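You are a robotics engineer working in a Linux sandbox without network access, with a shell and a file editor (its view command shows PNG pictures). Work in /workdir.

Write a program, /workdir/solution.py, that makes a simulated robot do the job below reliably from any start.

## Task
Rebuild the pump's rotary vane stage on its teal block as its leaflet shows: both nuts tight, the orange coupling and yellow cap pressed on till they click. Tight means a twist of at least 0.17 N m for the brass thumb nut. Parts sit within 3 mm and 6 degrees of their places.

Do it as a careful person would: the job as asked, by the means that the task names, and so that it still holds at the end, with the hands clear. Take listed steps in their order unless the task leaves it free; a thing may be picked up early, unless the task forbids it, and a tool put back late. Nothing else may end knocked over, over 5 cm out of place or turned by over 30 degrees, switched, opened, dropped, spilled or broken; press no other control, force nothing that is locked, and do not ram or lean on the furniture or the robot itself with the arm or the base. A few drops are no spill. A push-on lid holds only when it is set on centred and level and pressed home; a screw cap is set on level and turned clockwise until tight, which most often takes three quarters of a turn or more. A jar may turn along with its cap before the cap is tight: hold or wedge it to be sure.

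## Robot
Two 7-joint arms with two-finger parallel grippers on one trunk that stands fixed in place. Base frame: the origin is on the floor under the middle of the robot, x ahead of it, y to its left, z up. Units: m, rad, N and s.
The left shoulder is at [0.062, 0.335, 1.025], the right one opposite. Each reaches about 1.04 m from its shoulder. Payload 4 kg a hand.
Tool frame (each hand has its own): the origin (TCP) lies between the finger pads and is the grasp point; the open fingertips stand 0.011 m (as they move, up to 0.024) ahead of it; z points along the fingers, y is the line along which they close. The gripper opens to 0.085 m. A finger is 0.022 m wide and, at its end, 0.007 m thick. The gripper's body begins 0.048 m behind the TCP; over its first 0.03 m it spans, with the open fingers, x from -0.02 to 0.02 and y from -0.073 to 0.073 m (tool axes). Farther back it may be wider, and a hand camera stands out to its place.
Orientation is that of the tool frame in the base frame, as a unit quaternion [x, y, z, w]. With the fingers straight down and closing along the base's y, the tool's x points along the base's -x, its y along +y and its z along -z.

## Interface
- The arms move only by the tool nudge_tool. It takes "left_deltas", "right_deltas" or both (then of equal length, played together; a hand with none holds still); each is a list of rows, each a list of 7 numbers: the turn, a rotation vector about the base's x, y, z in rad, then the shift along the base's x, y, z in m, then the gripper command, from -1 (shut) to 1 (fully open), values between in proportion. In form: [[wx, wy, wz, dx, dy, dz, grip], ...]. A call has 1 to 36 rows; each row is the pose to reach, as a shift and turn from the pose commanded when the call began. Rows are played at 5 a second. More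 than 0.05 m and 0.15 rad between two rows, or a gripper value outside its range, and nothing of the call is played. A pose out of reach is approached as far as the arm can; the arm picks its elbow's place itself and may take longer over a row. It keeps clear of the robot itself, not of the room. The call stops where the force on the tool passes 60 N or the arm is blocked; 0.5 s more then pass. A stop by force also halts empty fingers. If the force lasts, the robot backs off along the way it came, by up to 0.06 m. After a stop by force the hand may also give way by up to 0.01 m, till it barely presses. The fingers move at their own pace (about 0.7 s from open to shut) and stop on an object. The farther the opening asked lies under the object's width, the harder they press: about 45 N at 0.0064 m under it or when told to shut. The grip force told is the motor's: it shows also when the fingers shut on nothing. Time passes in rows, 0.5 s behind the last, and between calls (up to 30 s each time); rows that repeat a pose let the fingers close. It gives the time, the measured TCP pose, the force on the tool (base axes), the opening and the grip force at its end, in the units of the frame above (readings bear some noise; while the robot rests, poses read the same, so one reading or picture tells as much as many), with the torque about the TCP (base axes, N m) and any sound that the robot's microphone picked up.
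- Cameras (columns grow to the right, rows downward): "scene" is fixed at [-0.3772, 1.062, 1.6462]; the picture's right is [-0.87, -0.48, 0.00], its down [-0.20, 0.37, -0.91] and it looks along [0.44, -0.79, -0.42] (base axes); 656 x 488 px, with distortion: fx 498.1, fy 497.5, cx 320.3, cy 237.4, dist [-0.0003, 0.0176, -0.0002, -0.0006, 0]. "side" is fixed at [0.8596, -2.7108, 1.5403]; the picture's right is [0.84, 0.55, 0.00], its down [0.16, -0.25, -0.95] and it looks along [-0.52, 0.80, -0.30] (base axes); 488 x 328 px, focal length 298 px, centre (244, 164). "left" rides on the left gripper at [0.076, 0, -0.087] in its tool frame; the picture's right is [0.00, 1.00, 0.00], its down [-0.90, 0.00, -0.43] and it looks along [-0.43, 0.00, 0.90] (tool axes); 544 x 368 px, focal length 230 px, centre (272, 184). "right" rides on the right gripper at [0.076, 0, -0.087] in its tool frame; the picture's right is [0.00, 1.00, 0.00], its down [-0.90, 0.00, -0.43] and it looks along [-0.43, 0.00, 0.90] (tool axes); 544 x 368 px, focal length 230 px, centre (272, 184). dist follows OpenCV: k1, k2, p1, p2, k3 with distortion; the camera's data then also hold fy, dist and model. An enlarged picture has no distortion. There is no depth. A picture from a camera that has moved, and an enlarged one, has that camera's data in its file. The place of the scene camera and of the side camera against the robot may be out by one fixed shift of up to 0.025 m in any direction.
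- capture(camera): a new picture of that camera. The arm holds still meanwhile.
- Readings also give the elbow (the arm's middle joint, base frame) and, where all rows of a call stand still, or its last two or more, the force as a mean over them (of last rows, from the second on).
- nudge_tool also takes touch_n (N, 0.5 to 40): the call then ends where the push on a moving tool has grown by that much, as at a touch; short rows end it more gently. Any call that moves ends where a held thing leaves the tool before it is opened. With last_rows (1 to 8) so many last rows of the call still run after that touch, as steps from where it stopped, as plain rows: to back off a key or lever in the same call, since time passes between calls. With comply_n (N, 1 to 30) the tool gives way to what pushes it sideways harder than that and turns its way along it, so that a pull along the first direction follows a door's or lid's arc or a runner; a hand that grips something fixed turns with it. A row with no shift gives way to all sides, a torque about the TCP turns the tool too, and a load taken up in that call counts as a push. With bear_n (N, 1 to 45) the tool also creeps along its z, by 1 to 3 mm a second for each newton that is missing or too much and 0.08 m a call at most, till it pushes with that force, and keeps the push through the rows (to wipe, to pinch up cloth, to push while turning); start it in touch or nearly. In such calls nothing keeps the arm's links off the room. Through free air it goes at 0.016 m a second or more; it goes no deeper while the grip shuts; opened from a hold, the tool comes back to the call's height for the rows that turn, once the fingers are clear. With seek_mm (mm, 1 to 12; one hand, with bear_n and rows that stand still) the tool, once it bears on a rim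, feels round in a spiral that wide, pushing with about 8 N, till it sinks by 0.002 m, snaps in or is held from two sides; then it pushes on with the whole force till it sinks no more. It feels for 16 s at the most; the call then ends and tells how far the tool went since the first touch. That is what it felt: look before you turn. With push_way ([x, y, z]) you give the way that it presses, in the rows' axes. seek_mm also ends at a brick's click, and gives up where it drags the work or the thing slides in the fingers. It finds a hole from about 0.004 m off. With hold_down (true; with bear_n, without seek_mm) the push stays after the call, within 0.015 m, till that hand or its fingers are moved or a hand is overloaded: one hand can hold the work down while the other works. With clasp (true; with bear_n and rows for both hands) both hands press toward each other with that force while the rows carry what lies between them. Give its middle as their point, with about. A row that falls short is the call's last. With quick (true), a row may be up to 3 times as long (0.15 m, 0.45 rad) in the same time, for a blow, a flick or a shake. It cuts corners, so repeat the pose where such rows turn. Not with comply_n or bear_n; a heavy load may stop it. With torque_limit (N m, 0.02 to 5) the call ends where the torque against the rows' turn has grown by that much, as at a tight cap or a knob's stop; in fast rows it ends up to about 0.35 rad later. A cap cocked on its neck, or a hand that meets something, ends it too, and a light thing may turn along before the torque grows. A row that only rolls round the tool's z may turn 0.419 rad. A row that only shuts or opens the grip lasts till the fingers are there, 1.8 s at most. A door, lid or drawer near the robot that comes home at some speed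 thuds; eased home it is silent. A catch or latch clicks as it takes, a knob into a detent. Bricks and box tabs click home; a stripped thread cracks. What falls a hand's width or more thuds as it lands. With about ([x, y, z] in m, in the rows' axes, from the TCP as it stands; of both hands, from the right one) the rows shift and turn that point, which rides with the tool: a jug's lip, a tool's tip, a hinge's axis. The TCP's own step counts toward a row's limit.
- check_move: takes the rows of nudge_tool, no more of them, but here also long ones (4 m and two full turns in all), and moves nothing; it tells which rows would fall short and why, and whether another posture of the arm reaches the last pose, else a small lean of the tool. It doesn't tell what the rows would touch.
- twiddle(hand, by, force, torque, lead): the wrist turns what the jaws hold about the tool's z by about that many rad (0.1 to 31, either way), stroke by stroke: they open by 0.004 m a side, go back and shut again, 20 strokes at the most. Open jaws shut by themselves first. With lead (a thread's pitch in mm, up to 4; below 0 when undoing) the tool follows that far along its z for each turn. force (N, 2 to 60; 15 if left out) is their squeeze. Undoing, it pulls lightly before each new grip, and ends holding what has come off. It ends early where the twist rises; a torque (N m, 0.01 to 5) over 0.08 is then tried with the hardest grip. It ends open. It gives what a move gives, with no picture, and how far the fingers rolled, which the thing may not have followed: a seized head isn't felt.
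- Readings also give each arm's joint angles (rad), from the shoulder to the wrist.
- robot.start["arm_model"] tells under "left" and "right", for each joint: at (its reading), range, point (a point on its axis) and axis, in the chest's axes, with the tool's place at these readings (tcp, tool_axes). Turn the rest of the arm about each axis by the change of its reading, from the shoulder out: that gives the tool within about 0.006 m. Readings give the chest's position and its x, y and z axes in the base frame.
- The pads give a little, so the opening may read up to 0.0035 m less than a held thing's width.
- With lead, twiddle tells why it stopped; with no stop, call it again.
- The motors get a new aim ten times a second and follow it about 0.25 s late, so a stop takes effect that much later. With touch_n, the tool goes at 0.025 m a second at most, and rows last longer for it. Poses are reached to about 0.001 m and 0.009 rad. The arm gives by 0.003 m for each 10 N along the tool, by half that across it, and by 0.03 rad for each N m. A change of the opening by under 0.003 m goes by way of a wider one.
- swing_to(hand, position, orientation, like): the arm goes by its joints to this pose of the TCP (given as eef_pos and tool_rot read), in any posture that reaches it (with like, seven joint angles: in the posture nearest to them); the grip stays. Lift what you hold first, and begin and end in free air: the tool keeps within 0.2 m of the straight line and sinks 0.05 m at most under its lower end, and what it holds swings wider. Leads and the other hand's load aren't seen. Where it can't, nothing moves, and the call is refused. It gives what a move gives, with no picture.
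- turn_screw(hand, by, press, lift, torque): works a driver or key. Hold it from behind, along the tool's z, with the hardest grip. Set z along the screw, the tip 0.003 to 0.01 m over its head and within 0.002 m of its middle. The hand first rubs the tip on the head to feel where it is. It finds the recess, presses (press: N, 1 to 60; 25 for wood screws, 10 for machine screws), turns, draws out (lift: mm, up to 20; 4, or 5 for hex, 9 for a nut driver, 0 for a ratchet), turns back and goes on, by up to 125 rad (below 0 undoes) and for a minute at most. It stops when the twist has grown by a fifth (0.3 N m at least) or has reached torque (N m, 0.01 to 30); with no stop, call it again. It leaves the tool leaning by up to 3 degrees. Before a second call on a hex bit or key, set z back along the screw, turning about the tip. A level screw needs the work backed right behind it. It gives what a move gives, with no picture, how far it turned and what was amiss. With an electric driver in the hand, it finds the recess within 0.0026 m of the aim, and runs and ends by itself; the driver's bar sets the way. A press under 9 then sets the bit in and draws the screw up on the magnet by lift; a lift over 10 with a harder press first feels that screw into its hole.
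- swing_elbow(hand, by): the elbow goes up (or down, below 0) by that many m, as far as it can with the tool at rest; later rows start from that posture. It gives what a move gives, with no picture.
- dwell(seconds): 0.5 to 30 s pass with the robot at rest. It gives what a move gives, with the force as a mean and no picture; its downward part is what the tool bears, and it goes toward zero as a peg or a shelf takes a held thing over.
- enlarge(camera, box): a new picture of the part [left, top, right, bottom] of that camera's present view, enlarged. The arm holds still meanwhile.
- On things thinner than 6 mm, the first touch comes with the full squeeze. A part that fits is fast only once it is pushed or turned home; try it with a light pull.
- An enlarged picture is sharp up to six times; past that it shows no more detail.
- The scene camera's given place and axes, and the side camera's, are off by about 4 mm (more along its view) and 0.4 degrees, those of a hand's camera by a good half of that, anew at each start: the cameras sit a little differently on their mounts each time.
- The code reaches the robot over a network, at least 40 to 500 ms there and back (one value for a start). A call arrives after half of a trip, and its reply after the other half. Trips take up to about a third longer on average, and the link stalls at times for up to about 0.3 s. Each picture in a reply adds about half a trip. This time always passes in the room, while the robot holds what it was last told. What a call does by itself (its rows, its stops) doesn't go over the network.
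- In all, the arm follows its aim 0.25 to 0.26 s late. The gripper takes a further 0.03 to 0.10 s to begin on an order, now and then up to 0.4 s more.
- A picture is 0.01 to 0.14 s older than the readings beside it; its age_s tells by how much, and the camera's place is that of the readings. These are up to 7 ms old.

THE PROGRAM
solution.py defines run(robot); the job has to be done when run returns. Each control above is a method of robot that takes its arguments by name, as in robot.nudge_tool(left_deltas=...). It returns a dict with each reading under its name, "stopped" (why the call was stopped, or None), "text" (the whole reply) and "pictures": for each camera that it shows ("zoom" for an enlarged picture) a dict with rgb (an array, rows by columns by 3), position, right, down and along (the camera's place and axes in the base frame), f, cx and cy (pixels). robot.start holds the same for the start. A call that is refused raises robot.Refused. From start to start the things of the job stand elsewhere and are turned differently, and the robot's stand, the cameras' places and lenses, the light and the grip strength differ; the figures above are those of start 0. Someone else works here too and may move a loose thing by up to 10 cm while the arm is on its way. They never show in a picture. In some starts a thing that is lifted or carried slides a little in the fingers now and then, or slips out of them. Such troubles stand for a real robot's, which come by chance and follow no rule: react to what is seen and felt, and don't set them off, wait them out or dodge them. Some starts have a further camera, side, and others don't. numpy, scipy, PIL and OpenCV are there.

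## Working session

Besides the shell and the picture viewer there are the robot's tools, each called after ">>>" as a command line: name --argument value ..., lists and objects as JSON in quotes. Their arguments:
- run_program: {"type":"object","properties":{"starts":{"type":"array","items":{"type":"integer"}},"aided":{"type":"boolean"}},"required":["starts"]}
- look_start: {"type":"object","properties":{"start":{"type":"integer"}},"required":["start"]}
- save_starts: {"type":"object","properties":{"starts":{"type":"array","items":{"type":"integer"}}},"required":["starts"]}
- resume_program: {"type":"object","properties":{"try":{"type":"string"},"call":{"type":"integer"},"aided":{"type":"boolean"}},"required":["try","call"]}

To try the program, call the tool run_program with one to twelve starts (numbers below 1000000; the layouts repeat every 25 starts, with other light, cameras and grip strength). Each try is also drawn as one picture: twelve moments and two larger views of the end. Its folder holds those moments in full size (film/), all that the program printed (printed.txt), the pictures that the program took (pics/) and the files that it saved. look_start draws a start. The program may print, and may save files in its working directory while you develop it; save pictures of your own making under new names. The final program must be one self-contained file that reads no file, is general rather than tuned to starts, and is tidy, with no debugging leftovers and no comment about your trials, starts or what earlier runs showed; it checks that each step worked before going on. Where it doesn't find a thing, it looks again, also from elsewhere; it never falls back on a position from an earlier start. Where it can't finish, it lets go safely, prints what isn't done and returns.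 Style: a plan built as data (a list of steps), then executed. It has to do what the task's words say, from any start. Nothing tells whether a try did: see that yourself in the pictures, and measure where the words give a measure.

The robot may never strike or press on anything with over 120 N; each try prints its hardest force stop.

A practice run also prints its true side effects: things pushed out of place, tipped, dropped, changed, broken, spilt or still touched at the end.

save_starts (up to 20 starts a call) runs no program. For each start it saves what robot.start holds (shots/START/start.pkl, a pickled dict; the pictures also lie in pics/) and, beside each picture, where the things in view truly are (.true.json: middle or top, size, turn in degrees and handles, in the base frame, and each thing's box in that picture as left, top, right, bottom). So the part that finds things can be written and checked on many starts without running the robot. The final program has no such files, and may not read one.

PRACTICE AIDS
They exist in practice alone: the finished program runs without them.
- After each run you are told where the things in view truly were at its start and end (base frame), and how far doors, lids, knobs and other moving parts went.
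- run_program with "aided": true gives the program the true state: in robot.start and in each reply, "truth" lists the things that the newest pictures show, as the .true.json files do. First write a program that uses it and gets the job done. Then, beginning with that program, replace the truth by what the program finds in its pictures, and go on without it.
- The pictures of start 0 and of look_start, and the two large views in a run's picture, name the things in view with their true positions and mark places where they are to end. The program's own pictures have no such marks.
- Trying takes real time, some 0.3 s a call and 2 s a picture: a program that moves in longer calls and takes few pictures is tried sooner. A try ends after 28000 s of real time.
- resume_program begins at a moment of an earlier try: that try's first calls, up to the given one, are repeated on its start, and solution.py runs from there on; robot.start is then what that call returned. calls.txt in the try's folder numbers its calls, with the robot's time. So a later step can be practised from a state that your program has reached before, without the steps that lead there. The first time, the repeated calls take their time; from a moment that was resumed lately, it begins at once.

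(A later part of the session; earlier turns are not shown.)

```bash
cd /workdir && cat src/50_bench.py
```

```text
# ---------------------------------------------------------------------------- finding things

GOOD_FIT, FAIR_FIT = 0.7, 0.6                       # to find a thing, and to see it where it is expected
BENCH_HEIGHTS = (0.75, 0.80, 0.70, 0.85, 0.65)      # where the block is sought till the table is measured
HEADROOM = 0.11                                     # above the table, for all that is carried across it
ELBOW_ROOM = 0.018                                  # round a thing that is put down
# Where to look, against the block: x, y, the hand's twist (degrees), the camera's distance.
LOOKOUTS = ((0, 0, 0, 0.43), (0.15, -0.12, 0, 0.4), (-0.16, 0, 0, 0.4), (0, 0, 70, 0.3), (0, 0.2, -40, 0.43),
            (0, 0, -70, 0.3), (-0.1, -0.34, -40, 0.43))


def seat(x, y, z):
    return frame(np.array([x, y, z]) * MM)


class Bench:
    """Where the things are, as far as the hand cameras have shown it."""

    def __init__(self, robot, kinds):
        self.arms = [Arm(robot, side) for side in ("left", "right")]
        self.block, self.stand = Thing(BLOCK), Thing(STAND)
        self.things = [self.block, self.stand]
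        self.things += [Thing(kind) for kind in sorted(kinds, key=lambda kind: -kind.shape.radius)]
        self.table = BENCH_HEIGHTS[0]
        self.ground = []                    # points at which things were seen to stand on the table
        self.mirages = []                   # what looked like a part from afar and was none from close by
        self.clutter = np.zeros((0, 3))     # points of the table at which something unknown showed

    @property
    def assembly(self):
        return [self.block] + [thing for thing in self.things if thing.fitted]

    def known(self, *but):
        return [thing for thing in self.things if thing.pose is not None and thing not in but]

    def loose(self, kind):
        return [thing for thing in self.things if thing.kind is kind and not thing.fitted]

    @staticmethod
    def move(things, motion):
        for thing in things:
            thing.move(motion)

    def settle(self, thing):
        """A thing that is all but on the table is on it."""
        gap = thing.corners[:, 2].min() - self.table
        thing.pose = raised(thing.pose, -gap if gap < 5 * MM else 0)

    # -- getting about

    def park(self, arm):
        if not arm.parked:
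            arm.travel(arm.home, self.table + 0.25)
            arm.parked = True

    def go_over(self, arm, goal):
        """Takes the hand to goal, or as far above it as keeps it clear of everything on the table."""
        for other in self.arms:
            if other is not arm:
                self.park(other)
        height = self.table + HEADROOM + arm.hang(arm.aim, goal)
        arm.travel(arm.drawn_in(raised(goal, max(0, height - goal[2, 3]))), height, 0.03 if arm.load else 0.04)

    def nearest_arms(self, point):
        return sorted(self.arms, key=lambda arm: abs(length((point - arm.shoulder)[:2]) - 0.5) + 0.12 * arm.parked)

    def visit(self, point, distance, twist=0.0, sight=15 * DEG, lean=0.0, arms=None):
        """Takes a camera to where it sees point; gives its arm, or None if none gets there."""
        for arm in arms or self.nearest_arms(point):
            pose = arm.vantage(point, distance, twist, sight, lean)
            if pose is not None:
                arm.opening = arm.opening if arm.load else WIDEST
                self.go_over(arm, pose)
                return arm
        return None

    def tour(self, thing, arms):
        """Takes a camera to one side of the thing after another, those from which most of it shows first."""
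        others, sides, visited = self.known(thing), [], []
        points = thing.corners[thing.corners[:, 2] > thing.middle[2]] + 0.5 * MM * UP
        for rank, arm in enumerate(arms):
            for twist in np.arange(-125, 126, 25) * DEG:
                pose = arm.vantage(thing.middle, 0.23, twist, 26 * DEG)
                if pose is not None:
                    eye = carry(pose, CAMERA[:3, 3])
                    ray = unit(eye - thing.middle)
                    hidden = np.any([other.hides(points, eye) for other in others], axis=0).mean()
                    slant = abs(ray @ thing.pose[:3, 1]) if thing.kind is VANE else length(ray[:2])
                    cost = 3 * hidden + 3 * abs(slant - 0.45) + 0.6 * rank + 0.1 * abs(twist - arm.twist(arm.aim))
                    sides.append((cost, arm, pose, ray))
        for _, arm, pose, ray in sorted(sides, key=lambda side: side[0]):
            if all(length(ray - other) > 0.4 for other in visited):
                visited.append(ray)
                arm.opening = WIDEST
                self.go_over(arm, pose)
                yield arm

    def overviews(self, centre, hints=()):
        """Pictures of the table, first where hints point and then all round centre. Each has a twin."""
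        lookouts = [(*(hint - centre)[:2], 0, 0.33) for hint in hints] + list(LOOKOUTS)
        for x, y, twist, distance in lookouts:
            point = np.array([centre[0] + x, centre[1] + y, self.table])
            arm = self.visit(point, distance, twist * DEG, 19 * DEG, 15 * DEG)
            if arm:
                twin = arm.view()
                aside = [arm.drawn_in(frame(side * arm.aim[:3, 1] * (1, 1, 0)) @ arm.aim) for side in (-0.06, 0.06)]
                arm.shift(min(aside, key=lambda pose: length(pose[:2, 3])), 0.02)
                view = arm.view()
                view.twin = twin
                yield view

    # -- looking

    def refit(self, arm, things, reach, span):
        """Takes a close look at things that move as one; tells whether they showed about where they were."""
        view, others = arm.close_up(things, reach + 3 * MM), self.known(*things)
        fit = fit_level(things, view, others, min(reach, 3 * MM), min(span, 3 * DEG))
        if fit.quality < 0.8 and reach > 3 * MM:
            wider = fit_level(things, view, others, reach, span)
            fit = wider if wider.quality > fit.quality + 0.05 else fit
        if fit.quality >= FAIR_FIT:
            self.move(things, fit.motion)
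        return fit.quality >= FAIR_FIT

    def explained(self, ghost, view, others):
        """Tells whether something that could be mistaken for this thing is known to be in the same line of sight."""
        rivals = [(other.middle, other.kind.shape.radius) for other in others + self.mirages
                  if other.kind not in (BLOCK, STAND) and (other.kind.colour or not other.fitted)]
        rivals += [(carry(self.block.pose, BOSS), 0.012)] if ghost.kind in (NUT, CAP, POPPET) else []
        ray = unit(ghost.middle - view.eye)
        return any(length(np.cross(middle - view.eye, ray)) < 0.6 * min(radius, ghost.kind.shape.radius)
                   for middle, radius in rivals)

    def judge(self, thing, pose, view, others, reach, sink):
        """How well the thing shows near this pose, whichever way round, and where."""
        kind, verdicts = thing.kind, []
        riders = moved(self.assembly[1:], inverse(thing.pose)) if thing is self.block and thing.pose is not None else []
        lying = Thing(kind, pose).lying
        span = 25 * DEG if lying else 90 * DEG if kind is ROTOR else 5 * DEG
        for turn in range(0, 360, 90 if lying else 180 if kind.dot else 360):
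            guess = about(carry(pose, kind.shape.middle), turn=turn * DEG * UP) @ pose
            things = moved([Thing(kind, np.eye(4))] + riders, guess)
            fit = fit_level(things, view, others, reach, span, sink)
            first, *rest = moved(things, fit.motion)
            fair = (view.shows(first.corners).mean() > 0.8 or view.arm.load) and not self.explained(first, view, others)
            verdicts.append((fit.quality * tint(first, view, others + rest) if fair else 0.0, first.pose))
        return max(verdicts, key=lambda verdict: verdict[0])

    def guesses(self, thing, view, others, sink):
        """Poses at which the thing may be, each with the fit that it takes to be sure of it.

        It may be where it last was, in the stand, or where the picture suggests. The latter has
        to show in the picture's twin as well, which the leaflet's drawings do not.
        """
        kind = thing.kind
        if thing.pose is not None:
            yield thing.pose, FAIR_FIT
        if self.stand in self.known(thing):
            others = list({self.stand, *others})
            yield from ((self.stand.pose @ seat(*berth), FAIR_FIT) for berth in kind.berths)
        falls = (UPRIGHT,) if thing.last_seen is None else (UPRIGHT, *kind.falls)
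        for level in BENCH_HEIGHTS if self.block.pose is None else [self.table]:
            poses = [landed(Thing(kind, pose), view.eye, others)
                     for fall in falls for pose in sweep(kind, kind.rest(fall), view, level, 12)]
            verdicts = [self.judge(thing, pose, view, others, 0.012, sink) for pose in poses
                        if thing is self.block or length(pose[:3, 3] - self.block.middle) < 0.55]
            if thing is not self.block:
                verdicts = [(min(merit, 1.2 * likeness(Thing(kind, pose), view.twin, others)), pose) for merit, pose in verdicts]
            verdicts.sort(key=lambda verdict: -verdict[0])
            yield from ((pose, GOOD_FIT) for merit, pose in verdicts[:4] if merit > 0.45)
            if thing.last_seen is not None:
                near = [pose for merit, pose in verdicts if 0.15 < merit <= 0.45 and length(pose[:2, 3] - thing.last_seen[:2]) < 0.12]
                yield from ((pose, GOOD_FIT) for pose in near[:2])

    def ways_to_lie(self, thing, view, others):
        """The verdicts on the thing's present pose and on the other ways in which it may lie in this close view."""
        kind, level = thing.kind, max(self.table, thing.corners[:, 2].min())
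        poses = [pose for fall in (UPRIGHT, *kind.falls) for pose in sweep(kind, kind.rest(fall), view, level, 1)]
        return [self.judge(thing, pose, view, others, 0.008, 2 * MM) for pose in (thing.pose, *poses)]

    def spot(self, thing, view, others):
        """Looks for the thing in an overview and in enlargements of it; tells whether it was found."""
        kind, astray = thing.kind, thing.last_seen is not None
        sink = 0.03 if self.block.pose is None else 2 * MM * astray
        for guess, enough in self.guesses(thing, view, others, sink):
            if view.shows(Thing(kind, guess).corners).mean() < (0.3 if view.arm.load else 0.8):
                continue
            close = view.arm.close_up([Thing(kind, guess)], 0.012)
            merit, pose = self.judge(thing, guess, close, others, 0.008, sink)
            if astray and 0.2 < merit < enough:
                _, pose = max(self.ways_to_lie(Thing(kind, pose), close, others), key=lambda verdict: verdict[0])
                ghosts = Thing(kind, pose), Thing(kind, fit_askew(Thing(kind, pose), [close], others))
                ghost, enough = max(ghosts, key=lambda ghost: likeness(ghost, close, others)), GOOD_FIT
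                merit, pose = likeness(ghost, close, others) * (likeness(ghost, view.twin, others) > 0.4), ghost.pose
            if merit >= enough:
                if thing is self.block and thing.pose is not None:
                    self.move(self.assembly, pose @ inverse(thing.pose))
                thing.pose = pose
                self.ground += [] if astray else [thing.middle[:2]]
                return True
        return False

    def find_block(self):
        hands = np.mean([arm.pose[:3, 3] for arm in self.arms], axis=0) + (0.08, 0, 0)
        for view in self.overviews(hands if self.block.pose is None else self.block.middle):
            if self.spot(self.block, view, []):
                self.table = self.block.pose[2, 3]
                return
        raise Trouble("the teal block does not show from anywhere")

    def check_block(self, arm):
        """Makes sure of the block's place from where the hand is, or else from elsewhere; tells whether it stayed."""
        if self.refit(arm, self.assembly, 0.005, 1.5 * DEG):
            return True
        if not self.spot(self.block, arm.view(), [arm.load] if arm.load else []):
            self.find_block()
        return False

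    def calibrate(self, arm):
        """Finds, once for each arm, how the camera sits on the hand, from pictures of the block from several sides."""
        if arm.calibrated:
            return
        sides = [(-90, 0, 10, 0.25), (-45, 25, 22, 0.3), (0, 0, 0, 0.2), (45, -15, 20, 0.25), (90, 0, 10, 0.22)]
        views, sightings = [], []
        for twist, lean, sight, distance in sides[::-1] if arm.twist(arm.aim) > 0 else sides:
            if self.visit(self.block.middle, distance, twist * DEG, sight * DEG, lean * DEG, [arm]):
                view, others = arm.close_up(self.assembly, 0.012), self.known(*self.assembly)
                fit = fit_level(self.assembly, view, others, 0.014, 2 * DEG, 6 * MM)
                if fit.quality < 0.55:
                    self.find_block()
                    raise Trouble("the block is no longer where it was")
                views.append(view)
                sightings.append((moved(self.assembly, fit.motion), others))
        if len(views) >= 3:
            arm.mount, pose = solve_mount(views, sightings, arm.mount)
            self.move(self.assembly, pose @ inverse(self.block.pose))
            self.table = pose[2, 3]
        arm.calibrated = True

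    def survey(self, kinds):
        """Looks anew for all that is loose, till things of these kinds are found; gives those that are not."""
        sure, missing = [], kinds
        hints = [thing.last_seen for thing in self.things if thing.pose is None and thing.last_seen is not None]
        for view in self.overviews(self.block.middle, hints):
            for thing in sorted(self.things, key=lambda thing: thing.last_seen is not None):
                if thing in sure or (thing.kind.berths and self.stand.pose is None and thing.last_seen is None):
                    continue
                if self.spot(thing, view, sure) or thing is self.block:
                    sure += self.assembly if thing is self.block else [thing]
                elif thing.pose is not None and view.shows(thing.corners).mean() > 0.8:
                    thing.lose()
            self.note_clutter(view)
            missing = list(Counter(kinds) - Counter(thing.kind for thing in sure if not thing.fitted))
            if not missing:
                break
        else:
            self.mirages.clear()
        for thing in sure:
            if thing.last_seen is not None and not thing.fitted:
                self.examine(thing)
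        return missing

    def examine(self, thing):
        """Finds from close by, and from two sides, how a thing lies that had gone astray."""
        kind, others = thing.kind, self.known(thing)
        arm = self.nearest_arms(thing.middle)[0]
        self.calibrate(arm)
        views = [arm.close_up([thing], 0.02) for _ in islice(self.tour(thing, [arm]), 2)]
        if not views:
            return
        verdicts = []
        for _, guess in self.ways_to_lie(thing, views[0], others):
            ghost = Thing(kind, guess)
            flat = refine([ghost], views, others, np.eye(4), np.array([0.01, 0.01, 0.003, 0, 0, 0.1])).motion @ ghost.pose
            for pose, favour in ((flat, 1.15), (fit_askew(ghost, views, others), 1.0)):
                verdicts.append((favour * sum(evidence(Thing(kind, pose), view, others) for view in views), pose))
        worth, pose = max(verdicts, key=lambda verdict: verdict[0])
        if worth > 0:
            thing.pose, thing.last_seen = pose, None
            self.settle(thing)
        else:
            self.mirages.append(Thing(kind, thing.pose))
            thing.pose = None

    def note_clutter(self, view):
        busy = length(view.grain(1.0))[::3, ::3] > 0.45
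        points = view.onto(3.0 * np.argwhere(busy)[:, ::-1], self.table)
        points = points[(length(points - self.block.middle) < 0.6) & view.shows(points, self.known(), 0.018)]
        kept = self.clutter[~view.shows(self.clutter)] if len(self.clutter) else self.clutter
        self.clutter = np.vstack([kept, points])

    # -- room for the hand

    def clearance(self, but):
        """A function that tells by how much the hand, in a pose and opened so far, clears all but one thing."""
        things = self.known(but)
        cloud = np.vstack([thing.cloud for thing in things])

        def gap(tool, opening):
            pieces = hand_pieces(round(opening / MM))
            points = carry(inverse(tool), cloud[length(cloud - tool[:3, 3]) < 0.17])
            corners = carry(tool, np.vstack([piece.corners for piece in pieces]))
            gaps = [piece.outside(points).min(initial=1.0) for piece in pieces]
            gaps += [thing.outside(corners).min() for thing in things
                     if length(thing.middle - tool[:3, 3]) < thing.kind.shape.radius + 0.17]
            return min(*gaps, corners[:, 2].min() - self.table + MM)
        return gap

    def risk(self, tool, opening):
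        """A cost for the hand being over something of unknown height: the lower, the higher."""
        near, count = self.clutter[length((self.clutter - tool[:3, 3] + 0.1 * tool[:3, 2])[:, :2]) < 0.22], 0
        for height, cost in ((0.025, 3.0), (0.07, 1.2), (0.135, 0), (0.2, 0), (0.27, 0)):
            points = carry(inverse(tool), near + height * UP)
            points = points[length(points[:, :2]) < 0.11]
            count += sum((piece.outside(points) < 4 * MM).sum() for piece in hand_pieces(round(opening / MM)))
            if count > 2 and cost:
                return cost
        return min(1.0, 0.2 + count / 50) if count > 2 else 0.0

    def way_out(self, thing):
        """A short level shift that takes the thing away from what is beside it, or else toward the robot."""
        around = cKDTree(np.vstack([self.clutter] + [other.cloud for other in self.known(thing)]))

        def room(way):
            gaps = [min(0.02, around.query(thing.cloud + share * way)[0].min()) for share in (0.2, 0.5, 1)]
            return sum(gaps) - 0.05 * length(thing.middle + way)
        return max((0.03 * pose[:3, 0] for pose in alike(np.eye(4), 0)), key=room)

    def free_places(self, thing, fall, arm):
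        """Poses in which the thing may lie so on bare table, between places where things stood.

        They are those of the three spots that suit the arm best. What is to topple gets room for that.
        """
        ground, others, rest = np.array(self.ground), self.known(thing), thing.kind.rest(fall)
        spots = np.vstack([(share * ground[:, None] + (1 - share) * ground).reshape(-1, 2) for share in (0.5, 0.25)])
        spots = np.insert(np.unique(np.round(spots / 0.015) * 0.015, axis=0), 2, self.table, axis=1)
        spots = spots[np.all([other.outside(spots + 5 * MM * UP) > 0 for other in others], axis=0)]
        taken = cKDTree(np.vstack([self.clutter] + [other.cloud for other in others])[:, :2])
        corners = carry(rest, thing.kind.shape.corners) / MM
        outline = hull(corners[:, :2], corners[:, :2] - np.outer(corners[:, 2], (fall in thing.kind.topples, 0)))
        footprint = np.vstack([spaced(loop(share * outline, 0), 0.012)[0] for share in (1, 0.4)])
        turns = np.arange(0, 360, 30) * DEG
        room = np.array([taken.query((spots[:, None] + carry(yawed(turn), footprint))[..., :2])[0].min(1) for turn in turns])
        awkward = np.maximum(0, abs(length((spots - arm.shoulder)[:, :2]) - 0.53) - 0.08)
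        cost = 20 * np.maximum(0, 0.05 - room).mean(0) + 8 * awkward + length(spots - thing.middle)
        best = [k for k in np.argsort(cost) if room[:, k].max() > ELBOW_ROOM][:3]
        return [yawed(turn, spots[k]) @ rest for k in best for turn in turns[room[:, k] > ELBOW_ROOM]]
```

```bash
cd /workdir && sed -n 1,300p src/60_fitter.py
```

```text
# ---------------------------------------------------------------------------- handling things

TRIES = 9
PITCH = 1.0                                         # mm, of the studs
LEAST_TORQUE, MOST_TORQUE = 0.19, 0.25              # N m, for the thumb nuts
TORQUE_PER_SQUEEZE = 0.0092                         # N m per N: what the pads pass on to a nut without slipping
LEANS = np.array([0, 8, -8, 16, -16, 24, -24, 32, -32, 40]) * DEG
FALLEN = 20 * DEG                                   # a thing that is tilted by more counts as fallen
SPARE_TO_TAKE, SPARE_TO_LEAVE = 0.014, 0.008        # how much wider than the thing the fingers open
# How far (mm) the fingertips reach past the point that they pinch and stand beside it, the firmest first.
BITES = ((9, 0), (6, 0), (3, 0), (3, 5), (3, -5), (1.5, 7), (1.5, -7), (0.5, 9.5), (0.5, -9.5))


@dataclass
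class Grasp:
    tool: np.ndarray        # the tool's pose in the thing's frame
    width: float
    cost: float
    spare: float = SPARE_TO_TAKE

    @property
    def opening(self):
        return self.width + self.spare


def proper_grasps(thing):
    """Ways to hold a thing from above such that the fingers stay clear of where it is to sit."""
    kind = thing.kind
    for turn, lean, side, higher in product(np.arange(0, 360, 180 if kind.sided else 15) * DEG, LEANS,
                                            (-1, 1) if kind.aside else (0,), (0, 1.5)):
        tool = pointing(turn, lean)
        off = side * kind.aside if kind.aside else 8 * np.sin(lean)
        rise = (5 if kind.aside else 11) * abs(np.sin(lean)) + higher
        tip = carry(yawed(turn, (0, kind.hub, kind.floor)), (off, 0, rise)) * MM
        tool[:3, 3] = tip - fingertip(kind.width * MM) * tool[:3, 2]
        cant = abs((thing.pose @ tool)[2, 1])
        if cant < 0.7 and from_above([thing.pose], tool):
            yield Grasp(tool, kind.width * MM, abs(lean) * (2 if lean > 0 else 3) + 2 * cant + 0.6 * higher)


def pinches(thing):
    """Points at which a thing can be pinched, each with the line along which to close."""
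    kind, axes = thing.kind, thing.pose[:3, :3].T
    for height in kind.waists:
        point = carry(thing.pose, height * MM * UP)
        if kind.sided or kind is COVER:
            yield from ((point, axis) for axis in axes[:2] if abs(axis[2]) < 0.7)
        elif abs(axes[2, 2]) < 0.95:
            yield point, unit(np.cross(UP, axes[2]))
        else:
            yield from ((point, pose[:3, 1]) for pose in alike(thing.pose, 30 * DEG)[:6])
    if abs(axes[2, 2]) < 0.6:
        above = thing.corners[:, 2].max() - thing.middle[2]
        for rise in {max(0, above - depth) for depth in (0.013, 0.003)}:
            yield thing.middle + rise * unit(UP - axes[2, 2] * axes[2]), axes[2]


def flanks(points, margin):
    """The least and the most y of the points that the pads would meet; z is 0 at the fingertips."""
    between = points[(abs(points[:, 0]) < PAD / 2 + margin) & (points[:, 2] < margin), 1]
    return np.array([between.min(initial=1.0), between.max(initial=-1.0)])


def makeshift_grasps(thing):
    """Ways to hold a fallen or hemmed-in thing, so that it can be turned upright or brought into the open."""
    cloud = carry(thing.pose, np.vstack([piece.cloud(1.5 * MM) for piece in thing.kind.shape.pieces]))
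    leans = np.array([0, 20, -20, 35, -30, -38, 45, 52, 60]) * DEG
    for (point, line), sign, lean, (rank, (past, beside)) in product(pinches(thing), (1, -1), leans, enumerate(BITES)):
        across = unit(np.cross(UP, sign * line))
        tips = frame(point)
        tips[:3, :3] = np.column_stack([across, sign * line, np.cross(across, sign * line)])
        tips = tips @ frame(turn=(0, lean, 0)) @ frame((beside * MM, 0, past * MM))
        points = carry(inverse(tips), cloud)
        surely, perhaps = flanks(points, -0.4 * MM), flanks(points, 1.2 * MM)
        width = surely[1] - surely[0]
        if 0 < width < WIDEST - SPARE_TO_TAKE and abs(perhaps - surely).max() < MM:
            tool = tips @ frame((0, surely.mean(), -fingertip(width)))
            yield Grasp(inverse(thing.pose) @ tool, width, 0.35 * rank + lean ** 2)


def wall_grasps():
    """Ways to hold the stator with one finger in its bore, for when there is no room on one side of it."""
    inner, outer = np.sqrt(STATOR.shape.bore ** 2 - (PAD / 2) ** 2), STATOR.width / 2 * MM
    for turn, side, lean in product(np.array([0, 15, -15, 180, 195, 165]) * DEG, (1, -1), LEANS[:5]):
        tool = frame((0, side * (inner + outer) / 2, 20 * MM)) @ pointing(0, lean)
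        yield Grasp(yawed(turn) @ tool @ frame((8 * MM - fingertip(outer - inner)) * UP), outer - inner,
                    4 * abs(lean) + abs(np.sin(turn)))


def all_grasps(thing, makeshift):
    """The proper grasps and, if asked, the others; each also with the fingers opened less, for narrow places."""
    grasps, handicap = list(proper_grasps(thing)), 1.5 * (tilt_of(thing.pose) <= FALLEN)
    if makeshift:
        others = chain(makeshift_grasps(thing), wall_grasps() if thing.kind is STATOR and handicap else ())
        grasps += [replace(grasp, cost=grasp.cost + handicap) for grasp in others]
    return grasps + [replace(grasp, cost=grasp.cost + 0.9, spare=SPARE_TO_LEAVE) for grasp in grasps]


def from_above(poses, tool):
    """Tells whether the fingers point downward when the thing that they hold so is in these poses."""
    return bool(poses) and (poses[0] @ tool)[2, 2] < -0.45


def backed(tool, distance):
    """The tool's pose, taken as steeply upward as the pads can go past what lies between them."""
    return frame(distance * unit(UP - tool[2, 1] * tool[:3, 1])) @ tool


def edge_on(arm):
    """A vane that is held by its faces shows the camera too little to be measured."""
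    return arm.load.kind is VANE and arm.width < 8 * MM


def centred(kind, hold):
    """A vane lies flat between the pads, which is surer than what the picture tells of it."""
    if kind is VANE:
        middle, face = carry(hold, kind.shape.middle), hold[:3, abs(hold[1, :3]).argmax()]
        return about(middle, (0, -middle[1], 0), np.cross(face, (0, np.sign(face[1]), 0))) @ hold
    return hold


class Fitter:
    """Carries out the steps of a plan."""

    def __init__(self, robot, plan):
        self.kinds = [step.kind for step in plan]
        self.bench = Bench(robot, self.kinds)
        self.misses = []        # the tool's poses in grasps that failed

    def prepare(self):
        bench = self.bench
        bench.find_block()
        with suppress(Trouble):
            bench.calibrate(bench.nearest_arms(bench.block.middle)[0])
        for kind in bench.survey([STAND] + self.kinds):
            print(f"Not seen so far: {kind.name}")

    # -- choosing how

    def best_goal(self, arm, hold, width, goals, short, gap, limit=np.inf):
        """Of these poses for a thing held so, the cost of the one that suits the arm best, and that one."""
        back = inverse(hold)
        if not from_above(goals, back):
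            return limit, None
        tools = [raised(goal @ back, short + 2 * MM) for goal in goals]
        strains = [arm.effort(tool) for tool in tools]
        best = limit, None
        for k in np.argsort(strains):
            if strains[k] >= best[0]:
                break
            room = gap(tools[k], width)
            room = min(room, gap(tools[k], width + SPARE_TO_LEAVE)) if room > MM else room
            if room > MM:
                cost = strains[k] + max(0, 1 - room / (3.5 * MM)) + self.bench.risk(tools[k], width)
                best = min(best, (cost, goals[k]), key=lambda pair: pair[0])
        return best

    def times_missed(self, tool):
        return sum(length((tool - miss)[:3, 3]) < 0.015 and length(turn_between(tool, miss)) < 0.5 for miss in self.misses)

    def choose(self, thing, grasps, goals, short, most_risk=np.inf):
        """The arm and grasp that serve best to bring the thing to one of goals(arm), or None."""
        gap = self.bench.clearance(thing)
        wanted = {arm: goals(arm) for arm in self.bench.arms}
        options = [(grasp.cost + 0.15 * arm.parked + 0.1 * (not arm.calibrated) + arm.effort(thing.pose @ grasp.tool),
                    arm, grasp) for grasp in grasps for arm in wanted if from_above(wanted[arm], grasp.tool)]
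        least, choice = np.inf, None
        for cost, arm, grasp in sorted(options, key=lambda option: option[0]):
            if cost >= least:
                break
            tool = thing.pose @ grasp.tool
            room = gap(tool, grasp.opening) + MM
            room = min(room, gap(tool, grasp.width) + MM) if room > 1.5 * MM else room
            if room > 1.5 * MM:
                risk = self.bench.risk(tool, grasp.opening) + self.times_missed(tool)
                if risk > most_risk:
                    continue
                cost += max(0, 1 - room / (5 * MM)) + risk
                more, goal = self.best_goal(arm, inverse(grasp.tool), grasp.width, wanted[arm], short, gap, least - cost)
                if goal is not None:
                    least, choice = cost + more, (arm, grasp)
        return choice

    # -- taking and leaving

    def take(self, thing, arm, grasp):
        """Closes the fingers on the thing where it lies."""
        bench = self.bench
        bench.calibrate(arm)
        arm.opening, tool = grasp.opening, thing.pose @ grasp.tool
        hover = thing.corners[:, 2].max() - tool[2, 3] + 0.036
        self.misses.append(tool)
        try:
            bench.go_over(arm, backed(tool, hover))
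        except Trouble as trouble:
            raise Gone(thing, f"cannot be reached: {trouble}") from trouble
        for reach, span, height in ((0.009, 8 * DEG, hover), (0.003, 4 * DEG, hover - 0.008)):
            was = replace(thing)
            if not bench.refit(arm, [thing], reach, span):
                raise Gone(thing, "does not show where it was")
            tool = about(was.middle, thing.middle - was.middle, turn_between(was.pose, thing.pose) * UP) @ tool
            if not bench.risk(tool, arm.opening):
                arm.shift(backed(tool, height))
            elif not arm.feel(backed(tool, height), 5, 0.005):
                raise Gone(thing, "cannot be reached: the hand touched something beside it")
        if not arm.feel(tool, 5, 0.005):
            if (arm.pose - tool)[2, 3] > 2.5 * MM:
                raise Gone(thing, "cannot be reached: the open fingers touched something")
            arm.shift(raised(arm.aim, MM), free=False)
        arm.grip(0)
        found = arm.width
        if not -3.5 * MM < found - grasp.width < 2 * MM:
            arm.grip(max(grasp.opening, found + SPARE_TO_LEAVE))
            raise Gone(thing, f"is not between the fingers, which shut to {found / MM:.0f} mm")
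        self.misses.pop()
        view = arm.close_up([thing], 0.006)
        arm.load = thing
        if not edge_on(arm):
            bench.move([thing], fit_level([thing], view, bench.known(thing), 0.002, 3 * DEG).motion)
        arm.hold = centred(thing.kind, inverse(view.tool) @ thing.pose)

    def check_hold(self, arm):
        """Measures how the load sits in the fingers; tells whether that is as it was.

        That it has slid down or swung round is believed only if the picture clearly says so; the
        fewer of its edges show, the clearer that has to be.
        """
        if edge_on(arm):
            return True
        thing, before = arm.load, arm.hold
        view, others = arm.close_up([thing], 0.01), self.bench.known(thing)
        axes, doubt = view.tool[:3, :3], 8 / max(len(view.edges([thing], others)[0]), 1)
        slack = np.array([0.4 * MM, 0.3 * MM, 0.3 * MM, 0.005, 0.01, 0.03 if thing.kind.period else 0])

        def rated(motion, handicap):
            fit = refine(moved([thing], motion), [view], others, np.eye(4), slack, axes, (5, 3, 2, 2))
            return Fit(fit.motion @ motion, fit.quality - handicap)

        fits = [rated(np.eye(4), 0)]
        if fits[0].quality < 0.95 - doubt:
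            spun = search([thing], view, others, MM, spins(4 * DEG if thing.kind.period else 0, 0.5 * DEG))
            swung = search([thing], view, others, 0.008, np.outer(np.arange(-24, 25, 3) * DEG, axes[:, 1]), axes.T[::2])
            fits += [rated(spun, 0.02 + doubt), rated(swung, 0.12 + 2 * doubt)]
            fits += [rated(frame(-slide * MM * UP), 0.04 + doubt) for slide in range(-5, 22, 2)]
        fit = max(fits, key=lambda fit: fit.quality)
        if fit.quality < 0.42 - doubt:
            raise Trouble(f"the {thing.kind.name} does not show in the fingers as it should")
        arm.hold = centred(thing.kind, inverse(view.tool) @ fit.motion @ thing.pose)
        corners = thing.kind.shape.corners
        return length(carry(arm.hold, corners) - carry(before, corners)).max() < 1.5 * MM

    def lift(self, arm, height):
        """Draws the load straight up, but does not pull on what is stuck."""
        goal = arm.drawn_in(raised(arm.aim, height))
        if not any(arm.feel(goal, 12, 0.005) for _ in range(3)):
            raise Trouble(f"the {arm.load.kind.name} does not come up")

    def lower(self, arm, goal, short):
        """Lowers the load toward goal, till it is short of it or sticks; gives the height that is left."""
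        tool, left = goal @ inverse(arm.hold), np.inf
        for force in (5, 7, 9, 9, 9, 9):
            arrived = arm.feel(raised(tool, short - MM), force, 0.003)
            before, left = left, (arm.pose - tool)[2, 3] - short
            if arrived or left < 1.2 * MM or before - left < 0.4 * MM:
                break
        if left > 2.2 * MM and self.check_hold(arm):
            arm.play([arm.aim] * 2, False, bear_n=10, seek_mm=3, push_way=[0, 0, -1])
            left = (arm.pose - tool)[2, 3] - short
        return left

    def release(self, arm, lengthwise=False):
        arm.load = None
        arm.grip(arm.width + SPARE_TO_LEAVE)
        arm.shift(arm.drawn_in(arm.aim @ frame(-0.045 * UP) if lengthwise else backed(arm.aim, 0.045)), 0.01)

    def on_table(self, thing, fall, arm):
        """Poses in which the thing may be put down; if it is to lie, so that the hand gets at it from its top."""
        poses = self.bench.free_places(thing, fall, arm)
        if fall in (UPRIGHT, ON_HEAD) or thing.kind in (STATOR, COVER):
            return poses
        return [pose for pose in poses if arm.strain(frame(pose[:3, 3]) @ pointing(bearing(-pose[:, 2]), 55 * DEG)) < 1]

    def set_down(self, arm):
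        """Puts the load on the table, as near to upright as the hand allows."""
        bench, thing = self.bench, arm.load
        for fall in thing.kind.landings:
            _, goal = self.best_goal(arm, arm.hold, arm.width, self.on_table(thing, fall, arm), 2 * MM,
                                     bench.clearance(thing))
            if goal is not None:
                break
        else:
            raise Trouble(f"there is no place to put the {thing.kind.name} down")
        bench.go_over(arm, goal @ inverse(arm.hold))
        for height in (0.015, -0.003):
            with suppress(Trouble):
                self.check_hold(arm)
            if not arm.feel(raised(goal @ inverse(arm.hold), height), 4, 0.004 if height > 0 else 0.002):
                break
        self.release(arm, fall != UPRIGHT)
```

```bash
cd /workdir && sed -n 301,560p src/60_fitter.py; cat src/70_plan.py
```

```text
        thing.pose = goal
        if fall != UPRIGHT:
            thing.last_seen = thing.middle
            bench.examine(thing)

    def drag_clear(self, thing):
        """Slides a thing that cannot be pinched toward open table, with the shut fingertips on top of it."""
        bench, corners = self.bench, thing.corners
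        gap, way = bench.clearance(thing), bench.way_out(thing)
        top = corners[corners[:, 2] > corners[:, 2].max() - MM].mean(0)
        for share, lean, turn, arm in product((0, 0.15, 0.3), LEANS, range(0, 360, 15), bench.nearest_arms(top)):
            tool = frame(top + share * way) @ pointing(turn * DEG, lean) @ frame(-fingertip(0) * UP)
            if all(arm.effort(pose) < 1 and gap(pose, 0) > MM for pose in (tool, frame(way) @ tool)):
                bench.calibrate(arm)
                arm.opening = 0.0
                bench.go_over(arm, raised(tool, 0.03))
                arm.feel(raised(tool, -2 * MM), 3, 0.003)
                if (arm.pose - tool)[2, 3] < 4 * MM:
                    arm.play(arm.line(frame(way) @ arm.aim, 0.002), False, bear_n=3, push_way=[0, 0, -1])
                arm.shift(arm.drawn_in(raised(arm.aim, 0.05)))
                return

    def let_go(self):
        """After trouble, puts down what a hand still holds."""
        for arm in self.bench.arms:
            try:
                if arm.load:
                    self.lift(arm, max(0.005, self.bench.table + HEADROOM - arm.load.corners[:, 2].min()))
                    self.set_down(arm)
            except Trouble as trouble:
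                print(f"  {trouble}")
                with suppress(Trouble):
                    if arm.load:
                        arm.feel(raised(arm.aim, self.bench.table - arm.load.corners[:, 2].min()), 4, 0.005)
                        arm.load.lose()
                        self.release(arm)

    # -- fastening

    def screw_tight(self, arm, place):
        """Runs the held nut down its stud till the twist is reached; tells whether it was."""
        if tilt_of(arm.pose @ FINGERS_DOWN) > 1.5 * DEG or length(arm.hold[:2, 3]) > 2 * MM:
            return False
        torque = min(MOST_TORQUE, TORQUE_PER_SQUEEZE * float(arm.reading("gripper_force")))
        height, arm.load = (arm.load.pose - place)[2, 3], None
        for _ in range(8):
            reply = arm.call("twiddle", hand=arm.side, by=25, force=20, torque=max(torque, LEAST_TORQUE), lead=PITCH)
            height -= reply["fingers rolled"] / (2 * np.pi) * PITCH * MM
            if reply["stopped"] and height > 3 * MM:
                print("  the nut binds before it is down; it is turned back")
                reply = arm.call("twiddle", hand=arm.side, by=-2 * np.pi, force=20, lead=-PITCH) | {"stopped": None}
                height += PITCH * MM
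            arm.rebase()
            if reply["stopped"]:
                return "torque asked" in reply["stopped"]
            torque -= 0.012 * (height < 0)
            arm.grip(NUT.width * MM + SPARE_TO_LEAVE)
            over = place[:3, 3] + (max(height, 0) + NUT.floor * MM + fingertip(NUT.width * MM)) * UP
            arm.shift(frame(over) @ pointing(heading_of(arm.aim)))
        return False

    def press_till_click(self, arm, place):
        """Presses the held part down, harder and harder, till it is heard to click; tells whether it was."""
        for force in (13, 17, 21):
            if not arm.clicks:
                arm.play([arm.aim] * 8, False, bear_n=force, push_way=[float(part) for part in -place[:3, 2]])
        return arm.clicks > 0

    # -- one step

    def place_of(self, step):
        base = next(thing for thing in self.bench.assembly if thing.kind is step.base)
        return base.pose @ seat(*step.seat)

    def ways_in(self, step):
        """Poses in which the part may be set on, and how far short of them it may be let go, the best first."""
        place, kind = self.place_of(step), step.kind
        yield alike(place, kind.period), step.short * MM
        if step.slides_home:
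            yield alike(place, kind.period), (step.entry - 5) * MM
        if kind is ROTOR:
            yield alike(place, 0), 0.0

    def locate(self, kind):
        """A loose thing of this kind; those whose places are not known are looked for."""
        bench = self.bench
        loose = bench.loose(kind)
        if any(thing.pose is None for thing in loose):
            for thing in loose:
                if thing.pose is None and thing.last_seen is None:
                    thing.last_seen = bench.block.middle
            bench.survey([kind] * len(loose))
        found = [thing for thing in loose if thing.pose is not None]
        if not found:
            raise Trouble(f"no {kind.name} shows from anywhere")
        return min(found, key=lambda thing: length(thing.middle - bench.block.middle))

    def next_move(self, step, thing):
        """How to take the part: the arm, the grasp, and whether it can go in like that or has to be put down."""
        kind, tilt = thing.kind, tilt_of(thing.pose)
        grasps = lru_cache(partial(all_grasps, thing))
        direct = [(lambda arm, goals=goals: goals, short, True) for goals, short in self.ways_in(step)]
        upright, *lying = [(partial(self.on_table, thing, fall), 0.0, False) for fall in kind.landings]
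        stands_first = tilt > 30 * DEG and kind not in (ROTOR, POPPET)
        moves = ([upright] + direct if stands_first else direct + [upright]) + lying
        for most_risk, (goals, short, goes_in) in product((1.1, np.inf), moves):
            choice = self.choose(thing, grasps(tilt > FALLEN or not goes_in), goals, short, most_risk)
            if choice:
                return *choice, goes_in
        return None

    def fetch(self, step):
        """Takes a part up in a way that lets it be fitted; gives the arm that holds it."""
        thing = self.locate(step.kind)
        for _ in range(5):
            move = self.next_move(step, thing)
            if move is None:
                self.drag_clear(thing)
                raise Gone(thing, "lay where no hand could pinch it")
            arm, grasp, goes_in = move
            self.take(thing, arm, grasp)
            self.lift(arm, 0.022)
            if goes_in:
                return arm
            self.set_down(arm)
            thing = self.locate(step.kind) if thing.pose is None else thing
        raise Gone(thing, "cannot be taken in a way that lets it go in")

    def line_up(self, arm, step):
        """Brings the load just over its place; gives the pose it is to have there and how far short to stop."""
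        bench, entry = self.bench, step.entry * MM
        for _ in range(5):
            for goals, short in self.ways_in(step):
                _, goal = self.best_goal(arm, arm.hold, arm.width, goals, short + MM, bench.clearance(arm.load))
                if goal is not None:
                    break
            else:
                break
            turn = inverse(self.place_of(step)) @ goal
            if length((goal @ inverse(arm.hold) - arm.aim)[:2, 3]) > 0.01 or length(turn_between(arm.load.pose, goal)) > 0.6:
                bench.go_over(arm, raised(goal @ inverse(arm.hold), entry + 0.02))
            if not self.check_hold(arm) or not bench.check_block(arm):
                continue
            arm.shift(raised(self.place_of(step) @ turn @ inverse(arm.hold), entry + 0.016))
            if not bench.check_block(arm):
                continue
            goal = self.place_of(step) @ turn
            for height in (0.009, 0.004):
                arm.shift(raised(goal @ inverse(arm.hold), entry + height))
            if self.check_hold(arm):
                arm.shift(raised(goal @ inverse(arm.hold), entry + 0.002))
                return goal, short
        raise Trouble(f"the {step.kind.name} cannot be lined up with its place as it is held")

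    def insert(self, arm, step):
        """Sets the load on its place; if it sticks on the way, it is drawn out and lined up anew."""
        for _ in range(3):
            goal, short = self.line_up(arm, step)
            left = self.lower(arm, goal, short)
            if left < 2.2 * MM:
                return
            print(f"  the {step.kind.name} stopped {left / MM:.0f} mm short")
            self.lift(arm, max(0, step.entry * MM - short - left) + 0.012)
        raise Trouble(f"the {step.kind.name} does not go in")

    def sighting(self, arm, step, others):
        """The pose against its place in which the step's part shows there, or None if it does not."""
        kind, place = step.kind, self.place_of(step)
        ghosts = [Thing(kind, raised(place, height * MM)) for height in np.arange(0, step.entry + 2, 3)]
        view, merits = arm.close_up(ghosts, 0.005), []
        turns = spins(90 * DEG if kind is ROTOR else 0, 4 * DEG)
        slack = np.array([(3 if kind is VANE else 0.4) * MM, 0.4 * MM, 2 * MM, 0.01, 0.01, 0.5 if kind.period else 0])
        for ghost in ghosts:
            motion = search([ghost], view, others, MM, turns, place[:3, :2].T * slack[:2, None] / MM)
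            fit = refine([ghost], [view], others, motion, slack, place[:3, :3], (4, 3, 2, 2))
            ghost.pose = fit.motion @ ghost.pose
            merits.append(fit.quality * tint(ghost, view, others))
            if merits[-1] > 0.88:
                break
        return inverse(place) @ ghosts[np.argmax(merits)].pose if max(merits) >= FAIR_FIT else None

    def inspect(self, arm, step, thing):
        """Looks at the step's place, from up to three sides; tells whether the part sits right.

        The thing gets the pose in which it shows there, or none if it is not there at all.
        """
        bench, kind, offs = self.bench, step.kind, []
        most_height, most_turn = (5 * MM, 7 * DEG) if kind is VANE else (2.5 * MM, 3 * DEG)
        arms = [arm] if arm else bench.nearest_arms(bench.block.middle)
        thing.pose = self.place_of(step)
        for looker in islice(chain([arm] if arm and kind is not VANE else [], bench.tour(thing, arms)), 3 if arm else 2):
            bench.check_block(looker)
            off = self.sighting(looker, step, bench.known(thing))
            if off is not None:
                turn = wrap(bearing(off[:, 0]), kind.period) if kind.period else 0.0
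                if abs(off[2, 3]) < most_height and tilt_of(off) < 3 * DEG and abs(turn) < most_turn:
                    thing.pose = self.place_of(step) @ yawed(turn, (*off[:2, 3], 0))
                    return True
                offs.append(off)
                if len(offs) == 2:
                    break
        thing.pose = self.place_of(step) @ offs[-1] if offs else None
        return False

    def finish(self, arm, step, thing):
        """Goes over a part till it is seen to sit right and has been fastened; tells whether it is there at all."""
        kind, fastened = step.kind, not step.fasten
        for _ in range(4):
            if arm:
                fastened = not step.fasten or step.fasten(self, arm, self.place_of(step))
                thing.last_seen = thing.middle
                self.release(arm)
            if self.inspect(arm, step, thing) and fastened:
                thing.fitted = True
                return True
            if thing.pose is None:
                return False
            place = self.place_of(step)
            goal = min(alike(place, kind.period or DEG), key=lambda pose: np.linalg.norm(pose - thing.pose))
            grasps = [grasp for grasp in proper_grasps(thing) if kind is not NUT or grasp.cost < 0.1]
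            choice = self.choose(thing, grasps, lambda arm: [goal], step.short * MM)
            if choice is None:
                break
            arm = choice[0]
            self.take(thing, *choice)
            if kind.period or (thing.pose - place)[2, 3] > (step.short + 2) * MM:
                self.lower(arm, goal, step.short * MM)
        if arm and arm.load:
            self.release(arm)
        raise Trouble(f"the {kind.name} is on its place, but " + ("does not sit right" if fastened else "is not fastened"))

    def perform(self, step):
        bench = self.bench
        for arm in bench.arms:
            arm.clicks = 0
        for _ in range(TRIES):
            try:
                near = [thing for thing in bench.loose(step.kind) if thing.may_be_at(self.place_of(step))]
                if near and self.finish(None, step, near[0]):
                    return
                arm = self.fetch(step)
                self.insert(arm, step)
                if self.finish(arm, step, arm.load):
                    return
                print(f"  the {step.kind.name} does not show on its place")
            except Trouble as trouble:
                print(f"  {trouble}")
                self.let_go()
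        raise Trouble(f"{TRIES} tries did not do it")


# ---------------------------------------------------------------------------- the plan

@dataclass
class Step:
    words: str
    kind: Kind
    base: Kind              # the thing against which its seat is given
    seat: tuple             # mm
    entry: float            # mm above the seat at which the part first meets its guide
    short: float = 0.0      # mm above the seat at which the setting-on ends
    slides_home: bool = False   # once in its guide, it goes home by its own weight
    fasten: Callable = None


PLAN = [
    Step("stator over the studs", STATOR, BLOCK, (0, 0, 24), entry=45),
    Step("rotor into the stator", ROTOR, BLOCK, (0, SHAFT, 12), entry=41),
    Step("first vane into its slot", VANE, ROTOR, (14.3, 0, 12), entry=28, short=16, slides_home=True),
    Step("second vane into its slot", VANE, ROTOR, (-14.3, 0, 12), entry=28, short=16, slides_home=True),
    Step("cover on, red dot to red dot", COVER, BLOCK, (0, 0, 52), entry=32),
    Step("first nut on and tight", NUT, BLOCK, (STUD, 0, 60), entry=9, short=6, fasten=Fitter.screw_tight),
    Step("second nut on and tight", NUT, BLOCK, (-STUD, 0, 60), entry=9, short=6, fasten=Fitter.screw_tight),
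    Step("coupling pressed on the shaft", COUPLING, BLOCK, (0, SHAFT, 73), entry=11, short=5,
         fasten=Fitter.press_till_click),
    Step("strainer into IN", STRAINER, BLOCK, (-PORT, 0, 8), entry=16, slides_home=True),
    Step("poppet into OUT", POPPET, BLOCK, (PORT, 0, 26), entry=11, short=1, slides_home=True),
    Step("cap pressed on over the poppet", CAP, BLOCK, (PORT, 0, 24), entry=24, short=1,
         fasten=Fitter.press_till_click),
]


def run(robot):
    fitter, remaining = Fitter(robot, PLAN), list(PLAN)
    try:
        fitter.prepare()
        while remaining:
            fitter.perform(remaining[0])
            print(f"Done: {remaining.pop(0).words}")
    except Exception as trouble:
        print(f"Gave up: {trouble!r}")
        print("Not done: " + "; ".join(step.words for step in remaining))
        fitter.let_go()
    for arm in fitter.bench.arms:
        with suppress(Trouble):
            fitter.bench.park(arm)
```

```bash
cd /workdir && ls runs | tail -12 && grep -n "Done:\|DROP\|Gave" runs/030_start9/dev.txt | cut -c1-140 | tail -20; sed -n 575,600p runs/030_start9/calls.txt | cut -c1-140; cat dev/hooks.py | head -120
```

```text
026_start72
027_start72
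028_start53
029_start72
030_start1
030_start2
030_start4
030_start5
030_start6
030_start7
030_start8
030_start9
40:[68 t119] Done: stator over the studs
86:[133 t243] Done: rotor into the stator
98:[156 t280] Done: first vane into its slot
138:[215 t381] Done: second vane into its slot
174:[264 t468] Done: cover on, red dot to red dot
288:[405 t920] Done: first nut on and tight
316:[450 t1151] Done: second nut on and tight
332:[474 t1186] Done: coupling pressed on the shaft
407:[578 t1391] Done: strainer into IN
840:[1117 t2340] Gave up: Trouble('9 tries did not do it')
575 1389.0 s nudge_tool
576 1390.9 s nudge_tool
577 1391.3 s enlarge
578 1392.9 s enlarge
579 1400.2 s nudge_tool
580 1401.5 s nudge_tool
581 1405.4 s nudge_tool
582 1405.8 s enlarge
583 1409.9 s nudge_tool
584 1410.2 s enlarge
585 1411.8 s nudge_tool
586 1413.2 s nudge_tool
587 1414.5 s nudge_tool
588 1414.9 s enlarge
589 1417.0 s nudge_tool
590 1422.5 s nudge_tool
591 1424.0 s nudge_tool
592 1424.4 s enlarge
593 1425.6 s enlarge
594 1429.3 s nudge_tool
595 1429.6 s enlarge
596 1430.8 s enlarge
597 1437.4 s nudge_tool
598 1438.8 s nudge_tool
599 1443.2 s nudge_tool
600 1443.5 s capture

# ---- development hooks
_wrapped=0
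import os as _os, builtins as _bi, traceback as _tb
np.set_printoptions(precision=2, suppress=True, linewidth=200)
_ROB=[None]; _CNT=[0]; _LOG=open('dev.txt','w'); _QUIET=[0]
def print(*a):
    r=_ROB[0]; _bi.print(f"[{r.n} t{r.t:.0f}]",*a,file=_LOG,flush=True)
def _draw(v,things,others,label):
    im=np.clip(v.rgb,0,255).astype(np.uint8).copy()
    for u in v.edges(things,others)[1]: cv2.circle(im,tuple(int(c) for c in np.round(u)),0,(0,255,0),-1)
    cv2.putText(im,f'c{_ROB[0].n} {label}',(5,20),0,0.6,(255,0,255),2)
    cv2.imwrite(f'fit_{_ROB[0].n:03d}.jpg',im[:,:,::-1],[cv2.IMWRITE_JPEG_QUALITY,88])
_refine=refine; _BEST=[-1,0]
def refine(things, views, others, motion, *a, **k):
    fit=_refine(things, views, others, motion, *a, **k)
    m=moved(things,fit.motion); n=_ROB[0].n
    if _BEST[0]!=n or fit.quality>_BEST[1]:
        _BEST[:]=n,fit.quality; _draw(views[-1],m,others,f'{things[0].kind.name} {fit.quality:.2f}')
    if not _QUIET[0]: print('      fit',things[0].kind.name,(m[0].middle-things[0].middle)/MM,turn_between(np.eye(4),fit.motion)/DEG,f'q={fit.quality:.2f} z={m[0].pose[2,3]/MM:.1f}')
    return fit
def _wrap(cls,name,after=None,quiet=False,before=None):
    if not hasattr(cls,name): return
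    f=getattr(cls,name)
    def g(*a,**k):
        b=before(*a,**k) if before else None
        _QUIET[0]+=quiet
        try: r=f(*a,**k)
        finally: _QUIET[0]-=quiet
        if after: after(r,b,*a,**k)
        return r
    setattr(cls,name,g)
def _p(T): return 'None' if T is None else f"{T[:3,3]/MM} yaw {bearing(T[:,0])/DEG:.1f} tilt {tilt_of(T)/DEG:.1f}"
_wrap(Bench,'judge',lambda r,b,s,t,p,v,*a,**k: v.f>v.arm.lens['f']*1.01 and print('    judge',t.kind.name,f'{r[0]:.2f}',_p(r[1])),True)
_wrap(Bench,'calibrate',lambda r,b,s,arm: b or print('  CAL',arm.side,(inverse(CAMERA)@arm.mount)[:3,3]/MM,turn_between(np.eye(4),inverse(CAMERA)@arm.mount)/MM,_p(s.block.pose)),before=lambda s,arm: arm.calibrated)
_wrap(Fitter,'choose',lambda r,b,s,t,*a,**k: print('  CHOOSE',t.kind.name,r and (r[0].side,f"twist {r[0].twist(t.pose@r[1].tool)/DEG:.0f} lean {180-tilt_of(t.pose@r[1].tool)/DEG:.0f}"),f'{_tm.process_time()-b:.1f}s'),before=lambda *a,**k:_tm.process_time())
_wrap(Fitter,'take',lambda r,b,s,t,arm,g: print('  TAKEN',t.kind.name,arm.width,_p(g.tool@arm.hold)))
_wrap(Fitter,'check_hold',lambda r,b,s,arm: edge_on(arm) or print('    HOLD',r,(arm.hold-b)[:3,3]/MM,turn_between(b,arm.hold)/DEG,f'q={_BEST[1]:.2f}',arm.width),True,lambda s,arm: arm.hold)
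_wrap(Arm,'feel',lambda r,b,arm,goal,f,*a,**k: print('      feel',f,r,(arm.pose-goal)[:3,3]/MM,arm.force))
_wrap(Arm,'call',lambda r,b,arm,c,**k: (r.get('heard') or c=='twiddle' or 'bear_n' in k) and print('    CALL',c,k.get('bear_n',''),[l[:150] for l in r['text'].split('\n') if not l.startswith(('left','right','chest','t:'))],arm.pose[:3,3]/MM,arm.force))
_wrap(Fitter,'set_down',lambda r,b,s,arm: print('  SETDOWN',b.kind.name,_p(b.pose)),before=lambda s,arm: arm.load)
_wrap(Bench,'examine',lambda r,b,s,t: print('  EXAMINE',t.kind.name,_p(t.pose)),True)
_wrap(Fitter,'sighting',lambda r,b,s,arm,st,t: print('  INSPECT',st.kind.name,_p(r),f'q={_BEST[1]:.2f}'),True)
import sys as _sys
_B=[]; _SN=open('snaps.pkl','wb'); _CL=[None]
_wrap(Bench,'__init__',lambda r,b,s,*a: _B.append(s))
def _snap(r,b,arm,*a):
    fr=_sys._getframe(); names=[]
    while fr: names.append(fr.f_code.co_name); fr=fr.f_back
    b=_B[0]
    _pk.dump((_ROB[0].n,dict(side=arm.side,width=arm.width,mount=arm.mount,table=b.table,hold=arm.hold,load=b.things.index(arm.load) if arm.load else None,
      things=[(t.kind.name,t.pose,t.fitted,t.last_seen) for t in b.things],clutter=None if b.clutter is _CL[0] else b.clutter,ground=list(b.ground),why=[x for x in names if x not in('g','_snap','close_up')][0])),_SN); _SN.flush(); _CL[0]=b.clutter
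_wrap(Arm,'view',_snap)
# recovery drill: the test itself opens the fingers on the way
_DROP=0; _DONE=set(); _RNG=[]
_play=Arm.play
def _dplay(arm,poses,free=True,**k):
    if _DROP and arm.load and len(poses)>8 and not k and _sys._getframe(2).f_code.co_name=='travel' and arm.load not in _DONE:
        if not _RNG: _RNG.append(np.random.default_rng(int(arm.lens['rgb'].sum())+_SEED))
        _DONE.add(arm.load)
        if _RNG[0].random()<_DROP:
            n=int(_RNG[0].integers(2,len(poses)+1)); g=2*(arm.width+0.012)/WIDEST-1; load,arm.load=arm.load,None
            rows=[[*map(float,(*turn_between(arm.aim,p),*(p-arm.aim)[:3,3],g if i>=n-2 else -1))] for i,p in enumerate(poses[:n+1])]
            arm.call('nudge_tool',**{arm.side+'_deltas':rows}); arm.rebase(); load.pose=arm.pose@arm.hold
            raise Gone(load,f'DRILL dropped in row {n} of {len(poses)} at {load.middle/MM}')
    return _play(arm,poses,free,**k)
Arm.play=_dplay; _SEED=0
_wrap(Fitter,'drag_clear',lambda r,b,s,t: print('  DRAG',t.kind.name,_p(t.pose),s.bench.way_out(t)/MM))
_FORCEDRAG=0; _DRAGGED=set(); _nm=Fitter.next_move
def _next(s,st,t):
    if _FORCEDRAG and tilt_of(t.pose)>0.5 and t not in _DRAGGED: _DRAGGED.add(t); return None
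    return _nm(s,st,t)
Fitter.next_move=_next
_prep,_perf=Fitter.prepare,Fitter.perform
def _prepare(s):
    if _RESUME:
        b=s.bench; S=[]; f=open('/workdir/runs/'+_RESUME[0]+'/snaps.pkl','rb')
        with suppress(Exception):
            while True: S.append(_pk.load(f))
        b.block.pose=S[-1][1]['things'][0][1]; b.table=b.block.pose[2,3]; b.ground=S[-1][1]['ground']
        for st in PLAN[:_RESUME[1]]:
            t=b.loose(st.kind)[0]; t.pose=s.place_of(st); t.fitted=True
        s.kinds=s.kinds[_RESUME[1]:]; b.loose(s.kinds[0])[0].last_seen=b.block.middle
    _prep(s)
Fitter.prepare=_prepare
Fitter.perform=lambda s,st: _perf(s,st) if not _RESUME or any(st is x for x in PLAN[_RESUME[1]:_RESUME[2]]) else None
_run=run
_Fl=Fitter.let_go
def _lg(s):
    if _sys.exc_info()[1] and not isinstance(_sys.exc_info()[1],Trouble): print(_tb.format_exc())
    _Fl(s)
Fitter.let_go=_lg
def run(robot):
    _ROB[0]=robot=Rec(robot)
    try: _run(robot)
    except Exception: print(_tb.format_exc()); raise
    finally: print('END cpu',_tm.process_time())
```

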